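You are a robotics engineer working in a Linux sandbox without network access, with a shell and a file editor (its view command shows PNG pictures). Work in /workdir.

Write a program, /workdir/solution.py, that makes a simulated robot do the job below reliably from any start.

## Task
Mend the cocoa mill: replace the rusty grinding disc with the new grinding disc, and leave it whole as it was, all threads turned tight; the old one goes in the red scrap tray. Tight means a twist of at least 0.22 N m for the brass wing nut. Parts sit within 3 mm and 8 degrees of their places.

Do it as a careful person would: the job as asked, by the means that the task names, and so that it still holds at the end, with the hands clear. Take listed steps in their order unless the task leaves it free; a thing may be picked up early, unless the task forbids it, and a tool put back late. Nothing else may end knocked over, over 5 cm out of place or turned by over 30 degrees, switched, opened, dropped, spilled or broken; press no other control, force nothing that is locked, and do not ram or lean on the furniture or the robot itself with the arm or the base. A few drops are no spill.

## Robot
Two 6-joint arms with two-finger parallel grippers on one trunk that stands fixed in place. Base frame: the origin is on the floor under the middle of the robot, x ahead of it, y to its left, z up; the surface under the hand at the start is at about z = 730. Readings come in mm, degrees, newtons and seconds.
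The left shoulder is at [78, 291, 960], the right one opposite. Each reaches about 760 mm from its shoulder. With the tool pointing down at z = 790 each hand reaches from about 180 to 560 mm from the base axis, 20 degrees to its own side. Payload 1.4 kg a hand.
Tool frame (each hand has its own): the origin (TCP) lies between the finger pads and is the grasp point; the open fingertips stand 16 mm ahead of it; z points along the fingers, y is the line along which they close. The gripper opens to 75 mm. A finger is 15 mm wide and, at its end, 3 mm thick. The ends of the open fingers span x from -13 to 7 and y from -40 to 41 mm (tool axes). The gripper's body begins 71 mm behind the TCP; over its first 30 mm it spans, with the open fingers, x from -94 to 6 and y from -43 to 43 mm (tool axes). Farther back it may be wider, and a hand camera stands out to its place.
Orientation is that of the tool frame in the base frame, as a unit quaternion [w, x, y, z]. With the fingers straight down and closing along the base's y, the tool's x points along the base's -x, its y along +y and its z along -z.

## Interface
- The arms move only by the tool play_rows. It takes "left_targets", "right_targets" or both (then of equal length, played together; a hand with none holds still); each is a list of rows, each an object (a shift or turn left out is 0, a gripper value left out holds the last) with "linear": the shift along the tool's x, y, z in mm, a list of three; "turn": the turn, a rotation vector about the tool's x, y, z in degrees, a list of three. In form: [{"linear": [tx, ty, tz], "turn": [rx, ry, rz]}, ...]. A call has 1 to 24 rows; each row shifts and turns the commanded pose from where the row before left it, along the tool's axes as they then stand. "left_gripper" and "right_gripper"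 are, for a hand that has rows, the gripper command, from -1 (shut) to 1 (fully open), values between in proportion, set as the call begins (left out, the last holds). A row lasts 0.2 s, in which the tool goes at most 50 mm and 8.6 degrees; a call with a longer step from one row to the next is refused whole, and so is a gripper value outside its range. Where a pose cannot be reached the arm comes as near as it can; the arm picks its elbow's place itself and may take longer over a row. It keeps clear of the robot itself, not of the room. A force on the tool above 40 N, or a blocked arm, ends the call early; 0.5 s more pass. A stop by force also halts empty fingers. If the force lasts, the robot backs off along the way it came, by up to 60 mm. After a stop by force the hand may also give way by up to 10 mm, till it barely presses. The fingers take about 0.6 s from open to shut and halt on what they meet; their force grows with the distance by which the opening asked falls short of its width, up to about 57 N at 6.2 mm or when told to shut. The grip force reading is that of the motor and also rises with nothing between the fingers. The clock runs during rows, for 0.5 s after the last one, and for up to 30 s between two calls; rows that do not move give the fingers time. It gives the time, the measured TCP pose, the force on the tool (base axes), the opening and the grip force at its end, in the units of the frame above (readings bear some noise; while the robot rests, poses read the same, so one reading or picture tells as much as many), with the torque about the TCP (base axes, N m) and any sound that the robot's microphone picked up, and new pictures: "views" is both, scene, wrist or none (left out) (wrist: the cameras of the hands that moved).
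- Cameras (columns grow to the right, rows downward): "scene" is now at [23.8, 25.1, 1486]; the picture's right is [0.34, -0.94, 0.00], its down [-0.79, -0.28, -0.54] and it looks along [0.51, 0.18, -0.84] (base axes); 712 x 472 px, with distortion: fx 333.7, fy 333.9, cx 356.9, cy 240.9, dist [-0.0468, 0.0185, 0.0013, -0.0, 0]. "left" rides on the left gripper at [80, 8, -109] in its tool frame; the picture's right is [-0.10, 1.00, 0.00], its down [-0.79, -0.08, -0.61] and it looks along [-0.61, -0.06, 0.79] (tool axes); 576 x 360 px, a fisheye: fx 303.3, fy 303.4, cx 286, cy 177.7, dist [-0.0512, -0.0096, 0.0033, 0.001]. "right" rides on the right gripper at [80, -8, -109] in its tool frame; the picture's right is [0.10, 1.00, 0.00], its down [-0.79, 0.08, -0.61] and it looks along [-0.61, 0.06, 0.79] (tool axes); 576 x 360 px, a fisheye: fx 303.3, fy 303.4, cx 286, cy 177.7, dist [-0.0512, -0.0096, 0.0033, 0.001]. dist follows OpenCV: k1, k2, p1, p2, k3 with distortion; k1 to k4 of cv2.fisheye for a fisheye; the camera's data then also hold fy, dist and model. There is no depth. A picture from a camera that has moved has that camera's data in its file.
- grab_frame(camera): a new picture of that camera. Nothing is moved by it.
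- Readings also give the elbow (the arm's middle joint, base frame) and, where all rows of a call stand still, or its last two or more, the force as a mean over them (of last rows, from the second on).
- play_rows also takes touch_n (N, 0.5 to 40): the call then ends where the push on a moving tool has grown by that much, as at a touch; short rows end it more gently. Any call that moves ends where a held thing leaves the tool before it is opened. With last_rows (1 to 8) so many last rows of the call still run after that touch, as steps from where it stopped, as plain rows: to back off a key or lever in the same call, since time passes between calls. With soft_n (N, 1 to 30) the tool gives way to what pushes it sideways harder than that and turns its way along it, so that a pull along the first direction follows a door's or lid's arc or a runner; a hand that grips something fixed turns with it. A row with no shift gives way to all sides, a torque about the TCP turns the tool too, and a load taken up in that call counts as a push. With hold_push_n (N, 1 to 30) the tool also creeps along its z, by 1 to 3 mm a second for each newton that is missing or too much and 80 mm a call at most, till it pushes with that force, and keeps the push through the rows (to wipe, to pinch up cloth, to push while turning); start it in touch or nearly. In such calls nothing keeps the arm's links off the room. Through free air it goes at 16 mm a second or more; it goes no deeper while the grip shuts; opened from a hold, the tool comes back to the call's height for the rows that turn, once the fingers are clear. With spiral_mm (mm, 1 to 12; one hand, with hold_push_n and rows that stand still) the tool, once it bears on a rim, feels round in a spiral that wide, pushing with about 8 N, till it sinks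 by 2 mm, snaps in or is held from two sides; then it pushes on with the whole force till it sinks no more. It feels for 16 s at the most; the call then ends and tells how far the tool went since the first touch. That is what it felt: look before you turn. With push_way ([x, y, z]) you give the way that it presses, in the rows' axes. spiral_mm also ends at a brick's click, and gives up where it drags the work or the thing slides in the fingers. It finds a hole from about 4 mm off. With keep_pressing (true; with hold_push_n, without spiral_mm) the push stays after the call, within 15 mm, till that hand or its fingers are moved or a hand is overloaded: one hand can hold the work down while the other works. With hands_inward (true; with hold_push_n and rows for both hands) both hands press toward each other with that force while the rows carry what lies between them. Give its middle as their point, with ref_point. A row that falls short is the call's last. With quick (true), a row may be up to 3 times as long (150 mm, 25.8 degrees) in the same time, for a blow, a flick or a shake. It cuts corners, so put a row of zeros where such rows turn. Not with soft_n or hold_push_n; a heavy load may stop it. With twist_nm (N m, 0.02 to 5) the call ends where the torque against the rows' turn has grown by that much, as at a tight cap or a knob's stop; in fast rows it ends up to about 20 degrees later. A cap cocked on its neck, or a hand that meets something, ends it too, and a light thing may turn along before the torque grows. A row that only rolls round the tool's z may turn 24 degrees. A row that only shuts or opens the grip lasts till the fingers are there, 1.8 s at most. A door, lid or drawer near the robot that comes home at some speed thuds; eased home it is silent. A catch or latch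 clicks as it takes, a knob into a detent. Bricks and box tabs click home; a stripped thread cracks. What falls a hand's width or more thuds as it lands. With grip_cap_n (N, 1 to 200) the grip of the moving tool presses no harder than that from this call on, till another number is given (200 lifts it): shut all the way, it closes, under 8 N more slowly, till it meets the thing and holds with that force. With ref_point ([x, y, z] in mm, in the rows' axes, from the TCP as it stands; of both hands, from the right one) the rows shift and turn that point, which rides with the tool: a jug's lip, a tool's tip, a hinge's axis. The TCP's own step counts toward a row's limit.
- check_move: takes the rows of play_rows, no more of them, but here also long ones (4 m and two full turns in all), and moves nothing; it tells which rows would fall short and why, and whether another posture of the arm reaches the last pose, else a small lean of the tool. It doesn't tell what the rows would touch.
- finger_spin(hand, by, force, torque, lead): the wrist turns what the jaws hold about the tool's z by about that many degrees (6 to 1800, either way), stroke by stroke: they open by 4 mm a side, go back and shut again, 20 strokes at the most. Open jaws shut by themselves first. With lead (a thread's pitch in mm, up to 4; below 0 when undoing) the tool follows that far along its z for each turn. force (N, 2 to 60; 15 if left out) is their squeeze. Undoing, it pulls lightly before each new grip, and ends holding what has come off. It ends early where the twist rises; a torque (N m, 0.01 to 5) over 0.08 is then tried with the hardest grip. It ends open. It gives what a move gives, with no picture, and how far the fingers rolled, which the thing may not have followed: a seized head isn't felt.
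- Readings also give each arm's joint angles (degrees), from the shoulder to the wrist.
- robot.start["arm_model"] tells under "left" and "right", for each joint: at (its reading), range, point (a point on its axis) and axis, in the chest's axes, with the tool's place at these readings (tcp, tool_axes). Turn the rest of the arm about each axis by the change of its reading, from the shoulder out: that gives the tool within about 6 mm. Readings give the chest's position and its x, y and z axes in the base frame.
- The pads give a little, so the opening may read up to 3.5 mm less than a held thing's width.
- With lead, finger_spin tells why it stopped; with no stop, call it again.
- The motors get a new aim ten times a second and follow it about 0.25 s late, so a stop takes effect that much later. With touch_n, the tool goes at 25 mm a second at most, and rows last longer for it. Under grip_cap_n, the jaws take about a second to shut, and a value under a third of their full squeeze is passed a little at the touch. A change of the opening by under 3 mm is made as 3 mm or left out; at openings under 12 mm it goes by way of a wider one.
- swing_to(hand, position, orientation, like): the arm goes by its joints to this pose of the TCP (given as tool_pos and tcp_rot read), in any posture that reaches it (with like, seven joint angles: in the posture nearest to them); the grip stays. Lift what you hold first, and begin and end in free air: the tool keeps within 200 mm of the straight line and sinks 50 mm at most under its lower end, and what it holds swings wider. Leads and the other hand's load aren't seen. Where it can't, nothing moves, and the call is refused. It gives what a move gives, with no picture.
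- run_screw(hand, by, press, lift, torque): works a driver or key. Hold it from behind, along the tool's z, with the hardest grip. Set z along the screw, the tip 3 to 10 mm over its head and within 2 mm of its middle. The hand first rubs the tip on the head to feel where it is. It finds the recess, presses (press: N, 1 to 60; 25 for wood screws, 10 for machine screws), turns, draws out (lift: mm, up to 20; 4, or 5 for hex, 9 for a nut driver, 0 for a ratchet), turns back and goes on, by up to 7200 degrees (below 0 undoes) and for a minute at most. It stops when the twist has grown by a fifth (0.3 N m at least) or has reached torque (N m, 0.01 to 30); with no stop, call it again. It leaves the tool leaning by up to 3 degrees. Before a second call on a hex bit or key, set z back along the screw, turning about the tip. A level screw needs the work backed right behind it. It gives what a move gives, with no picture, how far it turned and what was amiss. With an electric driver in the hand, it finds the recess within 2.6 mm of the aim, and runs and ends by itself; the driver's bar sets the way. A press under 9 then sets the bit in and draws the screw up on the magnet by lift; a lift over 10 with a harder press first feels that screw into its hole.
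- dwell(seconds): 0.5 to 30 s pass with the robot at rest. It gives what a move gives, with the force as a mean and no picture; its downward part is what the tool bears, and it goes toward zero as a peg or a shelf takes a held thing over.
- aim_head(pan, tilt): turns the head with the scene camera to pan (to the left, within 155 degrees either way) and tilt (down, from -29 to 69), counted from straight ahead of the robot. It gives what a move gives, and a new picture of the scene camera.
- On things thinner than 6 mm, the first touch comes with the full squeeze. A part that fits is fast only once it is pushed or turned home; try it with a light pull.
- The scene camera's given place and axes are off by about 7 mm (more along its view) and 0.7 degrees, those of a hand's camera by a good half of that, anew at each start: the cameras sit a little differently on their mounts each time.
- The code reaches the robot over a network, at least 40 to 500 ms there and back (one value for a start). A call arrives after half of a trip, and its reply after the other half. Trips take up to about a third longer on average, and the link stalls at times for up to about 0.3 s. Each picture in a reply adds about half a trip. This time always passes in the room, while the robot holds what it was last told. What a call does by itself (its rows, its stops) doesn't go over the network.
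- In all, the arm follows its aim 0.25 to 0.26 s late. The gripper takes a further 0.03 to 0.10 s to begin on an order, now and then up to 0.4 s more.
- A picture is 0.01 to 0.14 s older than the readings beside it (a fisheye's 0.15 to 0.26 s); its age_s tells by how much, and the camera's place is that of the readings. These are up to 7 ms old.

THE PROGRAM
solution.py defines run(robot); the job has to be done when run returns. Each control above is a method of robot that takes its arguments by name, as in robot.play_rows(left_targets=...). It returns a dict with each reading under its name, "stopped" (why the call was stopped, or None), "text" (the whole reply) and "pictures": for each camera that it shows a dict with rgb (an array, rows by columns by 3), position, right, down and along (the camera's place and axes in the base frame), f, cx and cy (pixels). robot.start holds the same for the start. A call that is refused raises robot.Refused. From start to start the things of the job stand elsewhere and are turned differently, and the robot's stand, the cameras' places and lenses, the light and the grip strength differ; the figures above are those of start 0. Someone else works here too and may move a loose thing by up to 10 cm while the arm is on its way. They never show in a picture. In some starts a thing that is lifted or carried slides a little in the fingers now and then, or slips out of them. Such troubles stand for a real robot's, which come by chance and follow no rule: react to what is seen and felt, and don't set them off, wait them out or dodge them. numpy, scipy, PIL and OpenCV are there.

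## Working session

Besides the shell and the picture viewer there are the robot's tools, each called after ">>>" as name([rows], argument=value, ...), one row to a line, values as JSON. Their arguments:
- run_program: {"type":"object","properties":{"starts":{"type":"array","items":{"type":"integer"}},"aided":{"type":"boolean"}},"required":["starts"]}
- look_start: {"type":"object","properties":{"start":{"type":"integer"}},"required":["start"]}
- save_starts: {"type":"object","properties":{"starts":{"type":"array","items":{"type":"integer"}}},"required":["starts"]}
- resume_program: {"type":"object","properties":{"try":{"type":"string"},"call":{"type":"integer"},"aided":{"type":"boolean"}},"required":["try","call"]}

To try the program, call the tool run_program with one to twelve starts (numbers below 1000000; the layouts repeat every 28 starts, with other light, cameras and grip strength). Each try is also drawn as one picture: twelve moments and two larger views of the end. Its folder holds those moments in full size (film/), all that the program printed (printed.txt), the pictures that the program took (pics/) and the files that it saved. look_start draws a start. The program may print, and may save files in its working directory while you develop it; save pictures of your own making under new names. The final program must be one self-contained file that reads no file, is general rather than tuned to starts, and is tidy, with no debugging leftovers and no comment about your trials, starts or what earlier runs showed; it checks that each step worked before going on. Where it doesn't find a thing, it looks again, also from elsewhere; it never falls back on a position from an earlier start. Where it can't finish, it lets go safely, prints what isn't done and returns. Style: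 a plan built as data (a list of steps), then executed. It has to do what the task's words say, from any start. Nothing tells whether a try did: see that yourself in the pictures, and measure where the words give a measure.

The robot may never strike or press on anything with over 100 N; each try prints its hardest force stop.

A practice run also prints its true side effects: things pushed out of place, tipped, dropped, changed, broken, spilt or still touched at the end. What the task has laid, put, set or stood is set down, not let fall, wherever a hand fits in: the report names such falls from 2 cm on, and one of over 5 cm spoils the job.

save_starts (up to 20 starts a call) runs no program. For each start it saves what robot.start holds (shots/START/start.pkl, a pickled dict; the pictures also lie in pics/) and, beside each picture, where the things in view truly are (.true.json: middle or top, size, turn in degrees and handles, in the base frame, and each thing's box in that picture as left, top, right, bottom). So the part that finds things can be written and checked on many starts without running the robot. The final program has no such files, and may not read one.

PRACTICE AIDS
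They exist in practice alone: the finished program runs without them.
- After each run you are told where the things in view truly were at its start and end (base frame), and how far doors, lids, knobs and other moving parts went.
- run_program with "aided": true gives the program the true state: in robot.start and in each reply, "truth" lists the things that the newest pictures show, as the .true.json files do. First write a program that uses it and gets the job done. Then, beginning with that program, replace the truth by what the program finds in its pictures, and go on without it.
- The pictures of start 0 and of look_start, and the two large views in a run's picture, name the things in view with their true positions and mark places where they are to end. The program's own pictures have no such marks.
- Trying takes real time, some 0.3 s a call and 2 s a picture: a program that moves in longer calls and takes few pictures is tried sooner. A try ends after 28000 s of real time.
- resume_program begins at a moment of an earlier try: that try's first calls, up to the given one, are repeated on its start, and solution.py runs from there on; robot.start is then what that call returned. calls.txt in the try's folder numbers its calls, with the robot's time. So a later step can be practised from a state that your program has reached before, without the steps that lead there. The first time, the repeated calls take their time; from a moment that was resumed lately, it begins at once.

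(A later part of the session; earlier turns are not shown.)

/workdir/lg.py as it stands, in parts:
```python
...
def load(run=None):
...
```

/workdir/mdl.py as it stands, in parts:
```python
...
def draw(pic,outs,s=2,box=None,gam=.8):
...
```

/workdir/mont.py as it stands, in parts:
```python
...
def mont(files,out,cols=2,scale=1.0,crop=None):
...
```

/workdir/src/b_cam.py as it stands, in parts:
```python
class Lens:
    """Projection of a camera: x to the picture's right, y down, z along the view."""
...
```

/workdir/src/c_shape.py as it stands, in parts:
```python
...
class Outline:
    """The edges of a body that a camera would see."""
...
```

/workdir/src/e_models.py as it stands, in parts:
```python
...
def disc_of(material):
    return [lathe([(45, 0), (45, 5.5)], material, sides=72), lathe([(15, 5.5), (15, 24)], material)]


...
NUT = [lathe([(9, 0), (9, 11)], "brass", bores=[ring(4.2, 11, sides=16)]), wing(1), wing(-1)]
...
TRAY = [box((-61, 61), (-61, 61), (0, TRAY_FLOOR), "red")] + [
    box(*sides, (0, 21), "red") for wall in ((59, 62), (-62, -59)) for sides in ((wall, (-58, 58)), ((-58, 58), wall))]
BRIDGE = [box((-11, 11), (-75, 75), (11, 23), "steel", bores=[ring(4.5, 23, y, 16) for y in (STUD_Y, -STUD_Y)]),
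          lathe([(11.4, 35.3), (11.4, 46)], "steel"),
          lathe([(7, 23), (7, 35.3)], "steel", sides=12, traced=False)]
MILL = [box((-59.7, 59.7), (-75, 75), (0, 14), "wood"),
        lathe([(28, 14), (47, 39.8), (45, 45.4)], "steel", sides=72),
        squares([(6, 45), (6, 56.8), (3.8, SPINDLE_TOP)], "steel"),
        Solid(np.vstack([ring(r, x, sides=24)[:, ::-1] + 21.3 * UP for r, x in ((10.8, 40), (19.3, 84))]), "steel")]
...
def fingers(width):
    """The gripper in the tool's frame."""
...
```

```bash
cd /workdir && cat src/h_bench.py
```

```text
def level(T, z):
    """The pose set upright at a height."""
    return pose((*T[:2, 3], z), (0, 0, heading(T)))


def hand_points(opening):
    """Points on the outside of the fingers, the gripper's body and the camera, in the tool's frame."""
    body = box((-94, 7), (-62, 62), (-100, -60), "finger")
    camera = box((45, 100), (-25, 25), (-130, -92), "finger")
    return np.vstack([solid.edges[::2, :3] for solid in [*fingers(opening), body, camera]])


class Thing:
    """A thing of the job, and where it is believed to be."""

    def __init__(self, name, solids, period, pinch=0.0, width=0.0, weight=0.0, holes=(0,)):
        self.name, self.solids = name, solids
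        self.shell = solids     # the solids by whose edges it is recognised
        self.period = period    # the turn after which it looks the same; 0 for a round thing
        self.pinch, self.width, self.weight = pinch, width, weight
        self.points = np.vstack([solid.edges[::2, :3] for solid in solids])
        self.holes = np.array([(0, y, 0) for y in holes])
        self.pose, self.in_hand, self.mounted = None, None, False
        self.slack = 12.0       # by how many millimetres the pose may be off

    def yaws(self, step=15):
        return range(0, self.period or 1, step)


class Bench:
    """The table with the things on it, as the cameras show it."""

    def __init__(self, robot):
        self.robot = robot
        self.arms = [Arm(robot, "left"), Arm(robot, "right")]
        self.mill = Thing("mill", MILL, 360)
        self.tray = Thing("scrap tray", TRAY, 90)
        self.tray.shell = TRAY_SHELL
        self.old = Thing("rusty disc", disc_of("rust"), 0, 18, 30, 4.0)
        self.new = Thing("new disc", disc_of("steel"), 0, 18, 30, 4.0)
        self.bridge = Thing("bridge", BRIDGE, 180, 39, 23, 3.5, (STUD_Y, -STUD_Y))
        self.nuts = [Thing(name + " wing nut", NUT, 180, 17, 42, 0.3) for name in ("first", "second")]
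        self.things = [self.mill, self.tray, self.old, self.new, self.bridge, *self.nuts]
        self.bare = np.zeros(GRID.shape[:2], bool)

    def at(self, y, z, yaw=0.0):
        """A pose in the mill's frame."""
        return self.mill.pose @ pose((0, y, z), (0, 0, yaw))

    def standing(self, *but):
        return [t for t in self.things if t.pose is not None and t.in_hand is None and t not in but]

    def rest(self, arm):
        """Take an arm out of the way."""
        side = np.sign(arm.chain.base[1])
        home = hand_at((260, side * 400, 950), side * 20)
        if np.linalg.norm(arm.pinch - apply(home, PINCH)) > 30:
            if self.mill.pose is None:
                arm.move(home)
            else:
                self.travel(arm, home)
            arm.swing(home)

    # Seeing

    def head_view(self, pan=0.0, tilt=56.0):
        for arm in self.arms:
            if not arm.holds:
                self.rest(arm)
        self.robot.aim_head(pan=pan, tilt=tilt)
        picture = self.robot.grab_frame(camera="scene")["pictures"]["scene"]
        view = View(picture, Lens(picture), inv(camera_pose(picture)), doubt(np.eye(4), (5, 5, 7), 0.7))
        if self.mill.pose is not None and self.anchor(view):
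            tint, shown = view.top()
            bare = (np.linalg.norm(ndimage.uniform_filter(tint, (3, 3, 1)) - TINT["table"][1:], axis=-1) < 0.13)
            self.bare = ndimage.binary_closing(bare & shown)
        return view

    def anchor(self, view, *but):
        """Correct a view by the mill, if it shows it."""
        mill = self.mill
        parts = [thing for thing in self.standing(*but) if thing.mounted]
        solids = sum((placed(part.solids, inv(mill.pose) @ part.pose) for part in parts), MILL)
        among = self.standing(mill, *parts)
        fit = view.fit(solids, mill.pose, among=among)
        if fit.score < 0.52 and fit.length > 60:
            start = view.candidates(solids, [mill.pose], 60, 1)[0][1]
            moved = copy.copy(view)
            moved.world = view.world @ start @ inv(mill.pose)
            fit = max(fit, moved.fit(solids, mill.pose, among=among), key=lambda f: f.score)
        view.anchored = fit.score > 0.47 and fit.length > 45
        view.say = '%.2f/%.0f' % (fit.score, fit.length)  #dev
        if view.anchored:
            view.accept(fit)
            view.world = fit.pose @ inv(mill.pose)
        return view.anchored

    def spot(self, view, thing, near, radius):
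        """The best fit of a thing within radius of a point, if there is a good one."""
        solids = thing.shell
        poses = [pose((*near[:2], TABLE_Z), (0, 0, yaw)) for yaw in thing.yaws()]
        fits = [(likeness, view.fit(solids, T, (4, 4, 0), (0, 0, 8 * bool(thing.period)), self.standing(thing)))
                for likeness, T in view.candidates(solids, poses, radius)]
        likeness, fit = max(fits, key=lambda item: item[0] + item[1].score)
        print('  spot', thing.name, '%.2f %.2f' % (likeness, fit.score), (inv(view.world) @ fit.pose)[:3, 3])  #dev
        return fit if likeness > 0.55 and fit.score > 0.45 else None

    def find(self, thing):
        """Find a thing that stands anywhere on the table."""
        for pan, tilt in ((0, 56), (-25, 50), (25, 50), (0, 66)):
            view = self.head_view(pan, tilt)
            fit = self.spot(view, thing, (420, 0), 600)
            if fit:
                thing.pose, thing.slack = level(inv(view.world) @ fit.pose, TABLE_Z), 5.0
                return
        raise Trouble(f"the {thing.name} is not to be seen")

    def look(self, arm, thing=None):
        """Correct the hand's pose, and those of what it holds and of a thing; say if the thing or the mill was seen."""
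        picture = self.robot.grab_frame(camera=arm.side)["pictures"][arm.side]
        view = View(picture, arm.lens, arm.mount @ inv(arm.pose), doubt(arm.mount @ pose((-20, 0, -60)), 4, 1.5),
                    [(fingers(arm.width), arm.mount)])
        before = arm.pinch; say = ''  #dev
        if arm.holds:
            self.check_hold(arm, view)
            say += ' held %.2f' % self.held_score  #dev
        seen = self.anchor(view, thing)
        if thing:
            seen = self.sight(view, thing)
            say += ' %s %.2f' % (thing.name, self.sight_score)  #dev
        arm.seen_at(inv(view.world) @ arm.mount)
        if arm.holds:
            arm.holds.pose = arm.pose @ arm.holds.in_hand
        self.robot.note('look', side=arm.side, world=view.world, X=arm.mount, width=arm.width, poses={t.name: t.pose for t in self.things}, held=arm.holds and arm.holds.name, say=view.say + say, jump=arm.pinch - before)  #dev
        self.view = view
        return seen

    def sight(self, view, thing):
        """Correct a thing's pose by a view, and the view by the thing."""
        turn = (0, 0, 10 * bool(thing.period))
        shift = (0.3, 0.3, 1.5) if thing.mounted else (thing.slack, thing.slack, 0)
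        fit = view.fit(thing.shell, thing.pose, shift, turn, self.standing(thing))
        if fit.score < 0.5 and not thing.mounted:
            fit = self.spot(view, thing, thing.pose[:3, 3], 130) or fit
        self.sight_score = fit.score  #dev
        if fit.score < 0.45:
            return False
        if thing.mounted:
            T = inv(view.world) @ fit.pose
            thing.pose = pose((*thing.pose[:2, 3], T[2, 3]), (0, 0, heading(T) if thing.period else 0))
        else:
            thing.pose, thing.slack = level(view.accept(fit), thing.pose[2, 3]), 3.0
            view.world = fit.pose @ inv(thing.pose)
        return True

    def check_hold(self, arm, view):
        """See how a thing sits between the fingers."""
        thing = arm.holds
        for scale in (1, 3):
            ways = scale * doubt(arm.mount @ pose(PINCH), (1.5, 0.7, 1.5), (1.5, 3, 2))
            fit = search(view.photo, thing.solids, arm.mount @ thing.in_hand, ways, view.scene(self.standing()))
            if fit.score > 0.5:
                break
        self.held_score = fit.score  #dev
        if fit.score < 0.4:
            raise Trouble(f"the {thing.name} is not in the hand as it should be")
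        thing.in_hand = inv(arm.mount) @ fit.pose
        view.hand.append((thing.solids, fit.pose))

    # Finding room

    def heights(self, margin, *but):
        """The top view of what a hand has to pass over, widened by a margin."""
        top = np.where(self.bare, TABLE_Z, TABLE_Z + 20)
        for level_with in (False, True):
            for thing in self.things:
                for solid in thing.solids if thing.pose is not None else []:
                    corners = apply(thing.pose, solid.corners)
                    hull = cv2.convexHull(np.column_stack(cells(corners)[::-1]).astype(np.int32))
                    cover = cv2.fillConvexPoly(np.zeros(top.shape, np.uint8), hull, 1) > 0
                    if not level_with:
                        top[ndimage.binary_dilation(cover, iterations=4)] = TABLE_Z
                    elif thing in self.standing(*but):
                        top[cover] = np.maximum(top[cover], corners[:, 2].max())
        top[GRID[..., 0] < 170] = 850
        size = 2 * round(margin / CELL) + 1
        return cv2.dilate(top, cv2.getStructuringElement(cv2.MORPH_ELLIPSE, (size, size)))

    @staticmethod
    def depth(top, points):
        """By how much the points have to rise to be over the heights."""
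        return (top[cells(points)] - points[:, 2]).max()

    def travel(self, arm, T):
        """Go to a pose over whatever lies between, no higher than needed."""
        points = hand_points(arm.width)
        if arm.holds:
            points = np.vstack([points, apply(arm.holds.in_hand, arm.holds.points)])
        top, start = self.heights(18), arm.goal
        a, b = apply(start, PINCH), apply(T, PINCH)
        tilt_a, tilt_b = (rot((0, 0, -heading(P))) @ P[:3, :3] for P in (start, T))
        swivels = arm.swivel(start), arm.swivel(T)
        n = int(max(np.linalg.norm(b - a) / 12, abs(swivels[1] - swivels[0]) / 6)) + 2
        path = []
        for t in np.linspace(0, 1, n):
            point = a + (b - a) * t
            R = (rot((0, 0, arm.bearing(point) + np.interp(t, (0, 1), swivels)))
                 @ rot(rotvec(tilt_b @ tilt_a.T) * t) @ tilt_a)
            path.append(pose(point - R @ PINCH, R))
        need = ndimage.maximum_filter1d([P[2, 3] + self.depth(top, apply(P, points)) + 20 for P in path], 3)
        need = np.minimum(np.maximum.accumulate(need), np.maximum.accumulate(need[::-1])[::-1])
        arm.move(*[raised(P, max(0, z - P[2, 3])) for P, z in zip(path, need)], T, rest=2)

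    def allows(self, arm, thing, poses, top):
        """Whether the arm can have the thing at these poses of the tool, and come down on it from above."""
        points = hand_points(thing.width + 20)
        if any(self.depth(top, apply(T, points)) > -1 for T in poses):
            return False
        above = raised(poses[0], max(45, TABLE_Z + 115 + thing.pinch - poses[0][2, 3]))
        return all(arm.room(T) > 2 for T in (above, *poses)) and arm.reaches([above, *poses])

    def grasps(self, thing):
        """The arms and the tool's poses in the thing's frame with which it can be taken, the handiest first."""
        centre, options = apply(thing.pose, UP * thing.pinch), []
        for arm in self.arms:
            bearing, distance = arm.bearing(centre), np.linalg.norm(centre[:2] - arm.chain.base[:2])
            yaws = heading(thing.pose) + np.array([0, 180]) if thing.period else bearing + np.arange(-90, 91, 30)
            for yaw, lean in itertools.product(yaws, (10, 17, 24, 32, 40, 0, -12)):
                cost = abs(lean - 10) + abs(wrap(yaw - bearing)) / 6 + distance / 12
                options.append((cost, arm, hand_at(centre + UP * max(0, lean - 17) / 12, yaw, lean)))
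        top = self.heights(4, thing)
        for _, arm, T in sorted(options, key=lambda option: option[0]):
            if self.allows(arm, thing, [T], top):
                yield arm, inv(thing.pose) @ T

    @staticmethod
    def facing(arm, grasp, point, swivel):
        """The upright pose at a point for which the hand has this swivel."""
        return pose(point, (0, 0, arm.bearing(point) + swivel - heading(grasp)))

    def free_places(self, arm, thing, grasp):
        """Poses on the bare table near the mill, the roomiest first."""
        room = ndimage.distance_transform_edt(self.bare & (self.heights(0) <= TABLE_Z)) * CELL
        options = []
        for xy in GRID[::5, ::5][room[::5, ::5] > 30]:
            distance = np.linalg.norm(xy - self.mill.pose[:2, 3])
            for swivel in (0, -45, 45, -85, 85) if distance < 260 else ():
                place = self.facing(arm, grasp, on_table(xy), swivel)
                gap = room[cells(apply(place, thing.points))].min()
                reach = np.linalg.norm(xy - arm.chain.base[:2])
                if gap > 18:
                    options.append((distance + 4 * max(0, 42 - gap) + abs(swivel) / 4 + abs(reach - 380) / 3, place))
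        return [[place] for _, place in sorted(options, key=lambda option: option[0])]

    def place_for(self, arm, thing, grasp, places):
        """The first of the places to which the thing can be brought; each is a list of the poses that it goes through."""
        top = self.heights(4, thing)
        for poses in places(arm, thing, grasp)[:150]:
            if self.allows(arm, thing, [T @ grasp for T in poses], top):
                return poses[0]
        return None
```

```bash
cd /workdir && cat src/i_job.py src/w_run.py src/y_dev.py src/z_dev.py src/x6.py build.sh res.sh
```

```text
class Job:
    """The steps of mending the mill."""

    def __init__(self, robot):
        self.bench = Bench(robot)

    # Handling

    def settle(self, arm, goal, thing=None, within=1.0, rounds=4):
        """Look and trim till the hand is at the pose that goal() gives; return what is left of the miss."""
        for left in range(rounds, -1, -1):
            if not self.bench.look(arm, thing):
                raise Trouble(f"the {thing.name if thing else 'mill'} is lost from sight")
            T = goal()
            points = apply(arm.holds.in_hand, arm.holds.holes) if arm.holds else PINCH + [(0, 20, 0), (0, -20, 0)]
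            miss = np.linalg.norm((apply(T, points) - apply(arm.pose, points)) * (1, 1, 0.4), axis=1).max()
            print('   settle', self.bench.robot.n, '%.1f' % miss, arm.pinch - apply(T, PINCH), rotvec(arm.pose[:3, :3] @ T[:3, :3].T)) if VERBOSE else 0  #dev
            if miss > 15:
                raise Trouble("the hand is far from where it should be")
            if miss < within or not left:
                return miss
            arm.trim(T)

    def approach(self, arm, thing, grasp):
        """Bring the open fingers round a thing."""
        bench = self.bench
        arm.grip(thing.width + 22, 2)
        for _ in range(4):
            expected = thing.pose
            bench.travel(arm, raised(expected @ grasp, 45))
            if not bench.look(arm, thing):
                raise Trouble(f"the {thing.name} is not where it was")
            if thing.period:
                turn = wrap(heading(thing.pose) - heading(expected), thing.period)
                thing.pose = pose(thing.pose[:3, 3], (0, 0, heading(expected) + turn))
            if np.linalg.norm(thing.pose[:3, 3] - expected[:3, 3]) > 25:
                raise Trouble(f"the {thing.name} has been moved")
            if np.linalg.norm((arm.pinch - apply(thing.pose @ grasp, PINCH))[:2]) < 15:
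                break
        arm.move(raised(thing.pose @ grasp, 40), raised(thing.pose @ grasp, 14), pace=10)
        self.settle(arm, lambda: raised(thing.pose @ grasp, 14), thing, within=4, rounds=1)
        arm.move(thing.pose @ grasp, pace=6)
        self.settle(arm, lambda: thing.pose @ grasp, thing, within=1.5, rounds=3)

    def close_on(self, arm, thing):
        arm.grip(0)
        if abs(arm.width - thing.width) > 4:
            raise Trouble(f"the fingers have missed the {thing.name}")
        arm.holds, thing.in_hand = thing, inv(arm.pose) @ thing.pose

    def let_go(self, arm):
        thing = arm.holds
        thing.pose = arm.pose @ thing.in_hand
        arm.holds, thing.in_hand, arm.load = None, None, 0.0
        arm.grip(thing.width + 22)

    def lift(self, arm, height):
        """Raise what the hand holds straight up."""
        thing, start = arm.holds, arm.pose
        arm.goal, arm.load = start, thing.weight
        arm.move(raised(start, height), pace=5, rest=2, free=False)
        thing.mounted = False
        self.bench.look(arm)
        if arm.pinch[2] - start[2, 3] + (start[2, 3] - apply(start, PINCH)[2]) < height - 20:
            raise Trouble(f"the {thing.name} does not come away")

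    def take(self, thing, places):
        """Pick a thing up in such a way that it can be brought to one of the places; return the arm."""
        bench = self.bench
        for arm, grasp in bench.grasps(thing):
            if bench.place_for(arm, thing, grasp, places) is not None:
                print(' take', thing.name, arm.side, 'swivel %.0f lean %.0f' % (arm.swivel(thing.pose @ grasp), np.degrees(np.arccos(-grasp[2, 2]))))  #dev
                for other in bench.arms:
                    if other is not arm:
                        bench.rest(other)
                self.approach(arm, thing, grasp)
                self.close_on(arm, thing)
                self.lift(arm, 45 if thing.mounted else 25)
                return arm
        raise Trouble(f"there is no way to take the {thing.name}")

    def carry(self, arm, places, height):
        """Bring what the hand holds to a height over the first of the places that will do; return that."""
        thing = arm.holds
        place = self.bench.place_for(arm, thing, inv(thing.in_hand), places)
        if place is None:
            raise Trouble(f"there is no place for the {thing.name}")
        self.bench.travel(arm, raised(place, height) @ inv(thing.in_hand))
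        return place

    def lower(self, arm, place):
        """Set what the hand holds down on a place, feeling for it, and let go."""
        thing = arm.holds
        self.bench.look(arm)
        arm.move(raised(place, 25) @ inv(thing.in_hand), raised(place, 10) @ inv(thing.in_hand), pace=6, free=False)
        before = arm.miss[2]
        for _ in range(10):
            arm.move(raised(arm.goal, -4), pace=3, free=False)
            if arm.miss[2] - before > 4.5:
                break
        else:
            raise Trouble(f"nothing bears the {thing.name}")
        print(' lowered', thing.name, (arm.pose @ thing.in_hand)[:3, 3] - place[:3, 3], arm.miss)  #dev
        self.release(arm)
        thing.pose, thing.slack = level(thing.pose, place[2, 3]), 4.0
        if not self.bench.look(arm, thing):
            raise Trouble(f"the {thing.name} does not stand as it was set down")

    def release(self, arm):
        """Let the support take over the weight, open and draw back."""
        arm.load = 0.0
        arm.move(raised(arm.pose, -1), free=False)
        self.let_go(arm)
        arm.move(raised(arm.goal, 45), pace=10)

    def set_aside(self, arm):
        self.lower(arm, self.carry(arm, self.bench.free_places, 35))

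    # Wing nuts

    def stroke_for(self, nut):
        """The arm and the lean with which a nut on its stud is best turned."""
        centre = apply(nut.pose, UP * nut.pinch)

        def merit(arm, lean):
            poses = [hand_at(centre + UP * 8, arm.bearing(centre) + swivel, lean) for swivel in (-90, 0, 90)]
            distance = np.linalg.norm(centre[:2] - arm.chain.base[:2])
            return min(10, *map(arm.room, poses)) - abs(lean - 10) / 10 - distance / 100

        return max(itertools.product(self.bench.arms, (5, 10, 15, 20)), key=lambda option: merit(*option))

    @staticmethod
    def wing_grasp(arm, nut, lean, swivel):
        """The tool's pose across the wing tips with the swivel nearest to the given one."""
        centre = apply(nut.pose, UP * nut.pinch)
        yaw = arm.bearing(centre) + swivel
        return hand_at(centre, yaw + wrap(heading(nut.pose) - yaw, 180), lean)

    def sweep(self, arm, centre, angle, rise=0.0, **options):
        """Turn the hand about the upright through centre."""
        start, n = arm.goal, int(abs(angle) / 30) + 1
        arm.move(*[raised(turned(start, centre, angle * t), rise * t) for t in np.arange(1, n + 1) / n], **options)

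    def regrip(self, arm, nut, lean, swivel):
        """Let go of a nut on its stud, turn back and take it again."""
        seat = nut.pose[:3, 3]
        self.let_go(arm)
        nut.pose = pose(seat, (0, 0, heading(nut.pose)))
        arm.goal = arm.pose
        T = self.wing_grasp(arm, nut, lean, swivel)
        self.sweep(arm, seat, arm.swivel(T) - arm.swivel(arm.goal), 2, turn_pace=15, quick=True, rest=2)
        self.settle(arm, lambda: self.wing_grasp(arm, nut, lean, arm.swivel(T)), nut, within=2, rounds=2)
        self.close_on(arm, nut)
        arm.goal = self.wing_grasp(arm, nut, lean, arm.swivel(T))

    def unscrew(self, nut):
        bench = self.bench
        arm, lean = self.stroke_for(nut)
        for other in bench.arms:
            if other is not arm:
                bench.rest(other)
        self.approach(arm, nut, inv(nut.pose) @ self.wing_grasp(arm, nut, lean, -5))
        self.close_on(arm, nut)
        for _ in range(24):
            self.sweep(arm, nut.pose[:3, 3], 90 - arm.swivel(arm.goal), 0.6, free=False)
            height = nut.pose[2, 3] - TABLE_Z
            if height > STUD_TOP - 3:
                before = arm.pinch[2]
                arm.move(raised(arm.goal, 7), rest=2, free=False)
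                print('  pull at %.1f: %.1f' % (height, arm.pinch[2] - before))  #dev
                if arm.pinch[2] - before > 3.5:
                    self.lift(arm, 20)
                    return self.set_aside(arm)
                arm.move(raised(arm.goal, -7), free=False)
            self.regrip(arm, nut, lean, -90)
        raise Trouble(f"the {nut.name} does not come off")

    # Steps

    def survey(self):
        bench = self.bench
        seats = {bench.old: (0, STONE_TOP), bench.bridge: (0, POST_TOP),
                 bench.nuts[0]: (STUD_Y, BAR_TOP), bench.nuts[1]: (-STUD_Y, BAR_TOP)}
        bench.mill.shell = sum((placed(part.solids, pose((0, *seat))) for part, seat in seats.items()), MILL)
        bench.find(bench.mill)
        for part, seat in seats.items():
            part.pose, part.mounted = bench.at(*seat), True
        bench.find(bench.tray)
        bench.find(bench.new)

    def take_off_nut(self, number):
        self.unscrew(self.bench.nuts[number])

    def take_off_bridge(self):
        self.set_aside(self.take(self.bench.bridge, self.bench.free_places))

    def in_tray(self, arm, thing, grasp):
        point = self.bench.tray.pose[:3, 3] + UP * TRAY_FLOOR
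        return [[self.bench.facing(arm, grasp, point, swivel)] for swivel in (0, -30, 30, -60, 60)]

    def scrap_old_disc(self):
        bench = self.bench
        arm = self.take(bench.old, self.in_tray)
        self.carry(arm, self.in_tray, 60)
        if not bench.look(arm, bench.tray):
            raise Trouble("the scrap tray is not where it was")
        self.lower(arm, self.carry(arm, self.in_tray, 45))

    def hover(self, arm, seat, entry):
        """Bring what the hand holds in line with its seat, just over the height at which it enters."""
        bench, thing = self.bench, arm.holds

        def at(height):
            return raised(seat, TABLE_Z + height - seat[2, 3]) @ inv(thing.in_hand)

        for height in (max(entry + 12, STUD_TOP - 10), entry + 4):
            if not bench.look(arm):
                raise Trouble("the mill is lost from sight")
            arm.move(raised(at(height), arm.pose[2, 3] - at(height)[2, 3]), at(height), pace=6)
        self.settle(arm, lambda: at(entry + 4), within=0.6, rounds=6)

    def report(self, arm, tag, look=True):  #dev
        if look: self.bench.look(arm)  #dev
        P = inv(self.bench.mill.pose) @ arm.pose @ arm.holds.in_hand; lag = arm.chain.solve(arm.aim, arm.motors)[0] - arm.motors - arm.bias  #dev
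        print(self.bench.robot.n, tag, P[:3, 3], 'tilt', rotvec(P[:3, :3] @ rot((0, 0, -heading(P))))[:2], 'yaw %.1f' % heading(P), 'F', arm.force, 'Tz %.2f' % arm.torque[2], 'lag', lag)  #dev

    def on_spindle(self, arm, thing, grasp):
        point = self.bench.at(0, STONE_TOP)[:3, 3]
        return [[self.bench.facing(arm, grasp, point, swivel) for swivel in (50, -50)]]

    def fit_new_disc(self):
        bench = self.bench
        arm = self.take(bench.new, self.on_spindle)
        seat = self.carry(arm, self.on_spindle, STUD_TOP + 18 - STONE_TOP)
        self.hover(arm, seat, SPINDLE_TOP)
        arm.shift(raised(arm.goal, -10), 4)
        self.report(arm, 'down')
        arm.load = 0.0
        for i in range(26):
            self.sweep(arm, seat[:3, 3], -4, free=False)
            self.report(arm, 'turn', i % 5 == 0)
            if abs(wrap(heading(arm.goal) - heading(arm.pose))) > 3 or (arm.pose @ arm.holds.in_hand)[2, 3] < TABLE_Z + SPINDLE_TOP - 7:
                break
        self.report(arm, 'in')
        arm.goal = arm.pose
        arm.move(raised(arm.goal, -15), pace=3, free=False)
        self.report(arm, 'home')
        self.release(arm)
        bench.new.pose, bench.new.mounted = seat, True
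        bench.look(arm, bench.new)
        print(bench.new.pose[:3, 3])

    def on_posts(self, arm, thing, grasp):
        return [[self.bench.at(0, POST_TOP, yaw)] for yaw in (0, 180)]

    def fit_bridge(self):
        bench = self.bench
        arm = self.take(bench.bridge, self.on_posts)
        seat = self.carry(arm, self.on_posts, STUD_TOP + 25 - POST_TOP)
        self.hover(arm, seat, STUD_TOP)
        for i in range(7):
            arm.shift(raised(arm.goal, -6), 3)
            self.report(arm, 'down')
            if arm.miss[2] > 9:
                break
        self.release(arm)
        bench.bridge.pose, bench.bridge.mounted = seat, True
        bench.look(arm, bench.bridge)
        print(bench.bridge.pose[:3, 3])

    def fit_nut(self, number):
        bench = self.bench
        nut, point = bench.nuts[number], bench.at((STUD_Y, -STUD_Y)[number], STUD_TOP)[:3, 3]

        def on_stud(arm, thing, grasp):
            return [[bench.facing(arm, grasp, point, swivel) for swivel in (90, 0, -90)]]

        arm = self.take(nut, on_stud)
        seat = self.carry(arm, on_stud, 25)
        self.hover(arm, seat, STUD_TOP)
        for i in range(2):
            arm.shift(raised(arm.goal, -5), 3)
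            self.report(arm, 'down')
        for i in range(6):
            self.sweep(arm, point, -30, free=False)
            self.report(arm, 'turn')
        arm.move(raised(arm.pose, 7), rest=2, free=False)
        self.report(arm, 'pull')


PLAN = [("survey",), ("take_off_nut", 0), ("take_off_nut", 1), ("take_off_bridge",), ("scrap_old_disc",),
        ("fit_new_disc",), ("fit_bridge",), ("fit_nut", 0)]

VERBOSE = False
def _state(o):
    return {k:(v.name if isinstance(v,Thing) else v) for k,v in o.__dict__.items() if isinstance(v,(np.ndarray,float,int,bool,str,type(None),Thing))}
def snapshot(job,i):
    import pickle
    b=job.bench
    pickle.dump(dict(i=i,bare=b.bare,arms=[_state(a) for a in b.arms],things=[_state(t) for t in b.things]),open('snap_%d.pkl'%b.robot.n,'wb'))
    print('== step',i,PLAN[i] if i<len(PLAN) else 'end','call',b.robot.n)
def restore(robot,path):
    import pickle,os
    s=pickle.load(open(path,'rb'));now=robot.start
    robot.start=pickle.load(open('/workdir/shots/0/start.pkl','rb'));job=Job(robot);robot.start=now;b=job.bench;b.bare=s['bare']
    robot.n=int(path.split('_')[-1][:-4])
    for t,d in zip(b.things,s['things']): t.__dict__.update({k:v for k,v in d.items() if k in('pose','in_hand','mounted','slack','tight')})
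    for a,d in zip(b.arms,s['arms']):
        a.__dict__.update(d);a.holds=[t for t in b.things if t.name==d['holds']][0] if d['holds'] else None
        a.chain=Chain(now,a.side);a.take(now)
    return job,s['i']


import pickle as _pk, traceback as _tb, time as _tm
np.set_printoptions(precision=1, suppress=True, linewidth=170)
class _Log:
    def __init__(s, robot):
        s._r = robot; s.start = robot.start; s.Refused = robot.Refused
        s._f = open('log.pkl', 'wb'); s.n = 0; s._put('start', {}, robot.start)
    def _put(s, name, kw, r):
        r = dict(r)
        if r.get('pictures'):
            r['pictures'] = {c: {**p, 'rgb': cv2.imencode('.png', p['rgb'])[1]} for c, p in r['pictures'].items()}
        _pk.dump((s.n, name, kw, r), s._f); s._f.flush()
    def note(s, tag, **kw):
        _pk.dump((s.n, 'note', tag, kw), s._f); s._f.flush()
    def __getattr__(s, name):
        def call(**kw):
            r = getattr(s._r, name)(**kw); s.n += 1; s._put(name, kw, r); return r
        return call
_run = run
def run(robot):
    _run(_Log(robot))

def run(robot):
    job=Job(robot)
    for i,(name,*a) in enumerate(PLAN):
        snapshot(job,i);getattr(job,name)(*a)
    snapshot(job,len(PLAN))
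cat src/[a-w]_*.py src/y_dev.py $1 src/z_dev.py > solution.py; python3 -m py_compile solution.py
# res.sh RUN CALL [verbose] [last step]: build a solution that resumes from a snapshot
d=$(ls -d /workdir/runs/$(printf %03d $1)_*)
cat > tmp/xr.py <<X

VERBOSE=${3:-False}
def run(robot):
    job,first=restore(robot,'$d/snap_$2.pkl')
    for i,(name,*a) in list(enumerate(PLAN))[first:${4:-99}]:
        snapshot(job,i);getattr(job,name)(*a)
    snapshot(job,i+1)
X
sh build.sh tmp/xr.py; basename $d
```

```bash
cd /workdir && ls runs && cut -c1-220 runs/011_start3/printed.txt | head -120; cat lg.py mdl.py mont.py
```

```text
003_start3
004_start1
005_start9
006_start2
007_start2
008_start14
009_start3
010_start3
011_start3
== step 4 ('scrap_old_disc',) call 305
 take rusty disc left swivel 0 lean 10
   settle 316 2.7 [-2.5  0.3 -2.5] [0.3 0.4 0.3]
   settle 318 1.7 [-0.4 -1.6 -0.3] [0.2 0.1 0.4]
   settle 320 1.9 [-0.3 -1.8 -0.4] [-0.3 -0.3 -0.3]
   settle 322 1.7 [-0.3 -1.6 -0.4] [-0.3 -0.2 -0.3]
   settle 324 1.3 [-0.   1.   1.9] [ 0.3  0.3 -0.1]
 lowered rusty disc [-1.5 -0.7  4.6] [-1.4 -0.8  6.6]
== step 5 ('fit_new_disc',) call 341
 take new disc right swivel 0 lean 17
   settle 352 2.1 [-1.7 -0.5  2.6] [ 0.3 -0.7 -0.1]
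  spot new disc 0.77 0.49 [ 550.8 -124.2  731.2]
   settle 354 1.8 [1.1 0.6 3. ] [ 0.6 -0.3  0.2]
  spot new disc 0.76 0.48 [ 550.8 -124.1  730.4]
   settle 356 3.0 [2.9 0.4 1.9] [ 0.4 -0.5 -0. ]
  spot new disc 0.74 0.48 [ 550.  -121.5  729. ]
   settle 358 1.3 [ 1.1 -0.   0. ] [-0.1 -0.3 -0.5]
   settle 369 1.1 [-0.2  1.   0.5] [ 0.2 -0.5  0.5]
   settle 371 1.1 [-0.2  1.  -1.2] [-0.1  0.   0.4]
   settle 373 1.0 [-0.8  0.4 -1. ] [-0.3  0.1  0.2]
   settle 375 1.5 [-0.5 -1.2 -1.5] [-0.3  0.3 -0. ]
   settle 377 1.5 [ 0.  -0.7 -3.1] [-0.1  0.1 -0.1]
   settle 379 1.1 [ 0.4 -0.6 -2.3] [ 0.   0.1 -0.1]
   settle 381 0.5 [ 0.3 -0.3  0.9] [-0.1  0.3 -0. ]
383 down [ 1.1  1.2 60.9] tilt [ 0.1 -0. ] yaw 74.4 F [-1.2 -3.2  3.2] Tz 0.07 lag [ 0.3  0.5  0.2 -1.5 -0.4  0.3]
385 turn [ 1.5  1.3 60.8] tilt [ 0.1 -0. ] yaw 70.4 F [4.3 3.5 4. ] Tz 0.06 lag [ 0.3 -0.4  1.6 -1.6  0.3  0.6]
386 turn [ 1.9  1.4 61. ] tilt [ 0.2 -0.2] yaw 66.5 F [5.3 3.5 3.5] Tz 0.10 lag [ 0.3 -0.7  1.4 -1.3  0.2  0.8]
387 turn [ 2.2  1.3 61. ] tilt [ 0.2 -0.1] yaw 62.5 F [4.3 3.1 3. ] Tz 0.08 lag [ 0.3 -0.8  1.7 -1.6  0.3  0.7]
388 turn [ 2.4  1.1 61. ] tilt [ 0.3 -0.2] yaw 58.5 F [3.4 1.4 1.8] Tz 0.04 lag [ 0.3 -0.7  1.5 -1.4  0.3  0.8]
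389 turn [ 2.3  0.7 60.9] tilt [0.3 0.1] yaw 54.6 F [4.7 2.5 2. ] Tz 0.12 lag [ 0.4 -0.9  1.9 -1.9  0.5  0.9]
391 turn [ 2.6  0.6 60.4] tilt [ 0.3 -0.4] yaw 50.5 F [4.5 2.1 2.9] Tz 0.08 lag [ 0.4 -0.6  1.3 -1.3  0.3  0.9]
392 turn [ 2.8  0.3 60.4] tilt [ 0.2 -0.4] yaw 46.7 F [3.7 2.2 1.7] Tz 0.06 lag [ 0.4 -0.7  1.5 -1.4  0.3  1.1]
393 turn [ 3.3  0.2 60.6] tilt [ 0.3 -0.4] yaw 42.3 F [3.3 1.7 0.6] Tz 0.04 lag [ 0.5 -0.6  1.4 -1.3  0.2  0.7]
394 turn [ 3.3  0.  60.6] tilt [ 0.1 -0.5] yaw 38.6 F [3.5 1.4 1.5] Tz 0.07 lag [ 0.4 -0.7  1.5 -1.4  0.1  1. ]
395 turn [ 3.7 -0.1 60.7] tilt [ 0.3 -0.5] yaw 34.5 F [4.9 1.8 3.1] Tz 0.09 lag [ 0.5 -0.7  1.5 -1.4  0.2  1. ]
397 turn [ 4.  -0.8 60.5] tilt [ 0.2 -0.3] yaw 30.5 F [3.8 3.1 3.4] Tz 0.06 lag [ 0.5 -0.6  1.4 -1.3  0.3  1.3]
398 turn [ 4.1 -1.1 60.5] tilt [ 0.1 -0.4] yaw 26.3 F [5.  3.1 3.3] Tz 0.11 lag [ 0.5 -0.6  1.4 -1.3  0.1  1.1]
399 turn [ 4.3 -1.3 60.5] tilt [ 0.1 -0.8] yaw 22.2 F [3.7 1.  2.2] Tz 0.11 lag [ 0.4 -0.4  1.  -0.8 -0.2  0.9]
400 turn [ 4.4 -1.4 60.5] tilt [ 0.2 -0.8] yaw 18.1 F [ 0.1 -0.9  2.1] Tz 0.09 lag [ 0.4 -0.1  0.5 -0.2 -0.2  0.9]
401 turn [ 4.1 -1.8 60.1] tilt [ 0.2 -0.7] yaw 14.0 F [-1.2 -3.7  1.9] Tz 0.07 lag [ 0.5  0.3 -0.1  0.6 -0.1  0.8]
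403 turn [ 4.  -1.6 60.8] tilt [ 0.7 -1. ] yaw 10.5 F [-4.  -5.5  1. ] Tz 0.06 lag [ 0.6  0.9 -1.   0.5  0.2  0.9]
404 turn [ 3.8 -1.6 60.5] tilt [ 0.2 -1.1] yaw 6.5 F [-3.4 -5.4  3.4] Tz 0.09 lag [ 0.4  1.4 -0.5 -0.  -0.3  0.9]
405 turn [ 4.  -1.7 60.2] tilt [ 0.2 -1. ] yaw 2.8 F [-4.5 -5.8  2.7] Tz 0.07 lag [ 0.5  1.6 -0.2 -0.2 -0.   1.3]
406 turn [ 4.5 -2.  60.2] tilt [ 0.3 -1.2] yaw -1.3 F [-4.4 -4.1  4.8] Tz 0.12 lag [ 0.5  1.8 -0.5  0.2 -0.   1.2]
407 turn [ 4.4 -2.2 60.1] tilt [ 0.1 -0.9] yaw -5.6 F [-3.8 -5.3  4.5] Tz 0.09 lag [ 0.6  1.5 -0.1 -0.3 -0.   0.9]
409 turn [ 4.4 -2.3 60.8] tilt [ 0.7 -0.2] yaw -8.7 F [-3.4 -4.6  4.5] Tz 0.09 lag [ 0.6  1.8 -0.6  0.3  0.1  1.4]
410 turn [ 4.5 -2.6 60.8] tilt [ 0.4 -0.3] yaw -13.0 F [-2.4 -4.5  4.4] Tz 0.09 lag [ 0.5  1.5 -0.1 -0.2 -0.3  1.1]
411 turn [ 4.6 -2.8 60.9] tilt [ 0.5 -0.5] yaw -17.1 F [-4.  -5.7  4.5] Tz 0.09 lag [ 0.5  1.7 -0.4  0.1 -0.3  1. ]
412 turn [ 4.5 -3.  60.8] tilt [ 0.6 -0.3] yaw -20.8 F [-3.6 -6.8  3. ] Tz 0.11 lag [ 0.6  1.7 -0.3  0.  -0.   1.4]
413 turn [ 4.5 -3.3 60.9] tilt [ 0.8 -0.6] yaw -25.0 F [-4.  -6.5  2.6] Tz 0.09 lag [ 0.6  2.  -0.9  0.5 -0.   1.1]
415 turn [ 4.2 -3.1 61.4] tilt [ 0.6 -0. ] yaw -28.9 F [-2.2 -3.5  5.8] Tz 0.12 lag [ 0.6  1.5  0.  -0.4 -0.2  1.3]
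416 in [ 4.3 -3.1 61.3] tilt [ 0.6 -0.2] yaw -29.0 F [-2.2 -3.5  5.8] Tz 0.12 lag [ 0.6  1.5  0.  -0.4 -0.2  1.3]
418 home [ 4.2 -3.1 61.3] tilt [ 0.5 -0.2] yaw -28.9 F [-1.1 -1.6 10.3] Tz 0.01 lag [ 0.3  2.4  2.3 -3.3  0.4  0.5]
[393.7  20.2 776. ]
== step 6 ('fit_bridge',) call 422
 take bridge right swivel 44 lean 10
   settle 429 3.3 [-2.8 -1.6 -1.9] [-0.9  0.5 -0.1]
   settle 431 1.5 [-1.1 -0.8 -1.2] [-0.4 -0.   0. ]
   settle 441 3.3 [ 0.2 -2.8 -4. ] [ 0.3  1.1 -0.6]
   settle 443 3.1 [-2.3  2.9 -0. ] [-0.4 -1.1 -0. ]
   settle 445 4.0 [-0.2  3.2  4.9] [ 0.4 -0.8  0.1]
   settle 447 2.4 [ 2.  -2.   2.6] [0.5 1.2 0. ]
   settle 449 3.6 [-2.9 -1.5 -2.4] [-0.6 -0.1 -0.2]
   settle 451 4.3 [-0.8  3.5  5.4] [ 0.3 -0.6 -0.1]
   settle 453 2.5 [1.  0.5 5.3] [ 0.1 -0.2  0.1]
455 down [  2.3  -0.1 100.2] tilt [0.6 0.2] yaw 0.5 F [ 0.3  0.2 -1.2] Tz -0.04 lag [-0.2  0.5  1.  -1.3 -0.4 -0.5]
457 down [ 1.4 -0.5 94.9] tilt [ 0.7 -0.2] yaw 0.3 F [-0.6  0.3 -0.6] Tz -0.04 lag [-0.2  0.6  0.9 -1.3 -0.4 -0.5]
459 down [ 1.2 -0.6 89.5] tilt [ 0.5 -0.2] yaw 0.2 F [ 0.2  0.3 -0.3] Tz -0.07 lag [-0.1  0.7  1.  -1.3 -0.3 -0.4]
461 down [ 0.5 -1.2 82. ] tilt [ 0.2 -0.2] yaw 0.3 F [-0.6 -0.3 -0.3] Tz -0.04 lag [-0.1  0.7  0.6 -1.1 -0.3 -0.4]
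463 down [ 0.7 -1.1 80. ] tilt [ 0.4 -0.2] yaw 0.5 F [0.2 2.2 3.3] Tz -0.05 lag [-0.1  1.1  0.8 -1.5 -0.3 -0.3]
465 down [ 0.7 -1.  80.1] tilt [ 0.5 -0.3] yaw 0.6 F [3.  2.7 6.8] Tz -0.05 lag [-0.1  1.2  1.8 -2.7 -0.2 -0. ]
[393.7  20.2 796. ]
== step 7 ('fit_nut', 0) call 469
Traceback (most recent call last):
  File "solution.py", line 1312, in run
    _run(_Log(robot))
    ~~~~^^^^^^^^^^^^^
  File "solution.py", line 1289, in run
    snapshot(job,i);getattr(job,name)(*a)
                    ~~~~~~~~~~~~~~~~~^^^^
  File "solution.py", line 1250, in fit_nut
    arm = self.take(nut, on_stud)
  File "solution.py", line 1052, in take
    raise Trouble(f"there is no way to take the {thing.name}")
<run_path>.Trouble: there is no way to take the first wing nut
import pickle,glob,cv2,numpy as np
np.set_printoptions(precision=1,suppress=True,linewidth=170)
def load(run=None):
    d=sorted(glob.glob(f'runs/{int(run):03d}_*'))[0] if run is not None else sorted(glob.glob('runs/*'))[-1]
    f=open(d+'/log.pkl','rb');out=[]
    while True:
        try: e=pickle.load(f)
        except Exception: break
        if e[1]!='note':
            for p in (e[3].get('pictures') or {}).values(): p['rgb']=cv2.imdecode(p['rgb'],1)
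        out.append(e)
    return out
for f in 'a_geo b_cam c_shape d_fit e_models'.split(): exec(open(f'src/{f}.py').read())
from lg import *
from mont import mont
import time,pickle
def quat(q): return Rotation.from_quat([q[1],q[2],q[3],q[0]]).as_matrix()
NOM={'left':pose((80,8,-109.5),(-28.45,-31.39,91.77)),'right':pose((80,-7.5,-109.1),(-30.6,-27.72,81.1))}
WHOLE=MILL+placed(BRIDGE,pose((0,0,66)))+placed(NUT,pose((0,64,89)))+placed(NUT,pose((0,-64,89)))+placed(disc_of('rust'),pose((0,0,46)))
def draw(pic,outs,s=2,box=None,gam=.8):
    im=np.clip((pic['rgb'][...,::-1]/255.)**gam*255,0,255).astype(np.uint8)
    box=box or (0,0,im.shape[1],im.shape[0])
    im=cv2.resize(im[box[1]:box[3],box[0]:box[2]],None,fx=s,fy=s,interpolation=cv2.INTER_CUBIC)
    for o,c in zip(outs,[(255,255,0),(255,0,255),(0,255,255),(0,255,0),(0,0,255)]*3):
        for u in (o.pixels if hasattr(o,'pixels') else o):
            x,y=np.round((u-box[:2]+.5)*s-.5).astype(int)
            if 0<=x<im.shape[1]-1 and 0<=y<im.shape[0]-1: im[y:y+2,x:x+2]=c
    return im
import sys,cv2,numpy as np
def mont(files,out,cols=2,scale=1.0,crop=None):
    ims=[]
    for f in files:
        im=cv2.imread(f) if isinstance(f,str) else f
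        if crop: im=im[crop[1]:crop[3],crop[0]:crop[2]]
        im=cv2.resize(im,None,fx=scale,fy=scale,interpolation=cv2.INTER_CUBIC if scale>1 else cv2.INTER_AREA)
        if isinstance(f,str): cv2.putText(im,f.split('/')[-1][:-4],(3,14),0,0.5,(0,255,255),1)
        ims.append(im)
    H=max(i.shape[0] for i in ims);W=max(i.shape[1] for i in ims)
    ims=[np.pad(i,((0,H-i.shape[0]),(0,W-i.shape[1]),(0,0))) for i in ims]
    while len(ims)%cols: ims.append(ims[0]*0)
    cv2.imwrite(out,np.vstack([np.hstack(ims[i:i+cols]) for i in range(0,len(ims),cols)]))
if __name__=='__main__':
    import argparse
    a=argparse.ArgumentParser();a.add_argument('f',nargs='+');a.add_argument('-o',default='tmp/a.png');a.add_argument('-c',type=int,default=2);a.add_argument('-s',type=float,default=1);a.add_argument('-k',type=int,nargs=4)
    a=a.parse_args();mont(a.f,a.o,a.c,a.s,a.k)
```

```bash
cd /workdir && ls runs/011_start3 runs/011_start3/pics | head -80; ls runs/007_start2/pics | tail -30; cat runs/011_start3/calls.txt | sed -n 375,425p | cut -c1-150
```

```text
runs/011_start3:
calls.txt
film
film.png
log.pkl
pics
printed.txt
snap_305.pkl
snap_341.pkl
snap_422.pkl
snap_469.pkl
solution.py

runs/011_start3/pics:
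354_right.json
354_right.png
363_left.json
363_left.png
365_left.json
365_left.png
367_left.json
367_left.png
369_left.json
369_left.png
371_left.json
371_left.png
373_left.json
373_left.png
377_left.json
377_left.png
380_left.json
380_left.png
383_left.json
383_left.png
391_left.json
391_left.png
401_right.json
401_right.png
403_right.json
403_right.png
405_right.json
405_right.png
407_right.json
407_right.png
409_right.json
409_right.png
412_right.json
412_right.png
417_right.json
417_right.png
419_right.json
419_right.png
421_right.json
421_right.png
423_right.json
423_right.png
425_right.json
425_right.png
427_right.json
427_right.png
429_right.json
429_right.png
431_right.json
431_right.png
433_right.json
433_right.png
435_right.json
435_right.png
437_right.json
437_right.png
443_right.json
443_right.png
450_right.json
450_right.png
456_right.json
456_right.png
462_right.json
462_right.png
468_right.json
468_right.png
368_right.json
368_right.png
370_right.json
370_right.png
372_right.json
372_right.png
374_right.json
374_right.png
376_right.json
376_right.png
381_left.json
381_left.png
385_right.json
385_right.png
389_right.json
389_right.png
391_right.json
391_right.png
393_right.json
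393_right.png
395_right.json
395_right.png
398_right.json
398_right.png
401_right.json
401_right.png
403_right.json
403_right.png
406_scene.json
406_scene.png
375 763.5 s grab_frame
376 765.5 s play_rows
377 765.8 s grab_frame
378 767.8 s play_rows
379 768.1 s grab_frame
380 770.1 s play_rows
381 770.5 s grab_frame
382 773.0 s play_rows
383 773.3 s grab_frame
384 775.3 s play_rows
385 775.6 s grab_frame
386 777.6 s play_rows
387 778.8 s play_rows
388 780.1 s play_rows
389 781.3 s play_rows
390 782.5 s play_rows
391 782.8 s grab_frame
392 784.8 s play_rows
393 786.3 s play_rows
394 787.5 s play_rows
395 788.8 s play_rows
396 789.9 s play_rows
397 790.2 s grab_frame
398 792.3 s play_rows
399 793.4 s play_rows
400 794.6 s play_rows
401 795.9 s play_rows
402 797.1 s play_rows
403 797.4 s grab_frame
404 799.5 s play_rows
405 800.7 s play_rows
406 801.9 s play_rows
407 803.1 s play_rows
408 804.3 s play_rows
409 804.6 s grab_frame
410 806.6 s play_rows
411 807.8 s play_rows
412 809.1 s play_rows
413 810.2 s play_rows
414 811.4 s play_rows
415 811.8 s grab_frame
416 812.9 s grab_frame
417 815.9 s play_rows
418 816.2 s grab_frame
419 818.3 s play_rows
420 820.1 s play_rows
421 822.2 s play_rows
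422 822.5 s grab_frame
423 823.5 s check_move
424 823.9 s check_move
425 825.2 s play_rows
```

```bash
cd /workdir && cat > t16.py <<'E'
from mdl import *
import sys
L=load(int(sys.argv[1]));calls=[int(a) for a in sys.argv[2:]]
SH={'mill':MILL,'new disc':disc_of('steel'),'rusty disc':disc_of('rust'),'bridge':BRIDGE,'first wing nut':NUT,'second wing nut':NUT,'scrap tray':TRAY}
pics={e[0]:e[3]['pictures'] for e in L if e[1]=='grab_frame'}
ims=[]
for e in L:
    if e[1]=='note' and e[2]=='look' and e[0] in calls:
        k=e[3];p=pics[e[0]][k['side']];lens=Lens(p)
        sc={n:(SH[n],k['world']@T) for n,T in k['poses'].items() if T is not None}
        F=(fingers(k['width']),k['X'])
        outs=[Outline(lens,*sc[n],[F]+[v for m,v in sc.items() if m!=n]) for n in sc]
        im=draw(p,outs,2,(60,0,500,360));cv2.putText(im,'%d %s'%(e[0],k['say']),(3,16),0,.55,(0,255,255),1);ims.append(im)
        print(e[0],k['say'],k['jump'])
mont(ims,'tmp/a.png',2,1 if len(ims)<=4 else .7)
E
python3 t16.py 11 367 381 397 415; python3 mont.py runs/007_start2/pics/381_left.png -o tmp/b.png -c 1 -s 2
```

```text
367 0.61/238 held 0.57 [-0.1 -0.6  1.1]
381 0.61/323 held 0.60 [ 0.2 -0.3  0.2]
397 0.69/378 held 0.64 [ 0.1 -0.5 -0.2]
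415 0.61/418 held 0.61 [0.4 0.4 0.1]
```

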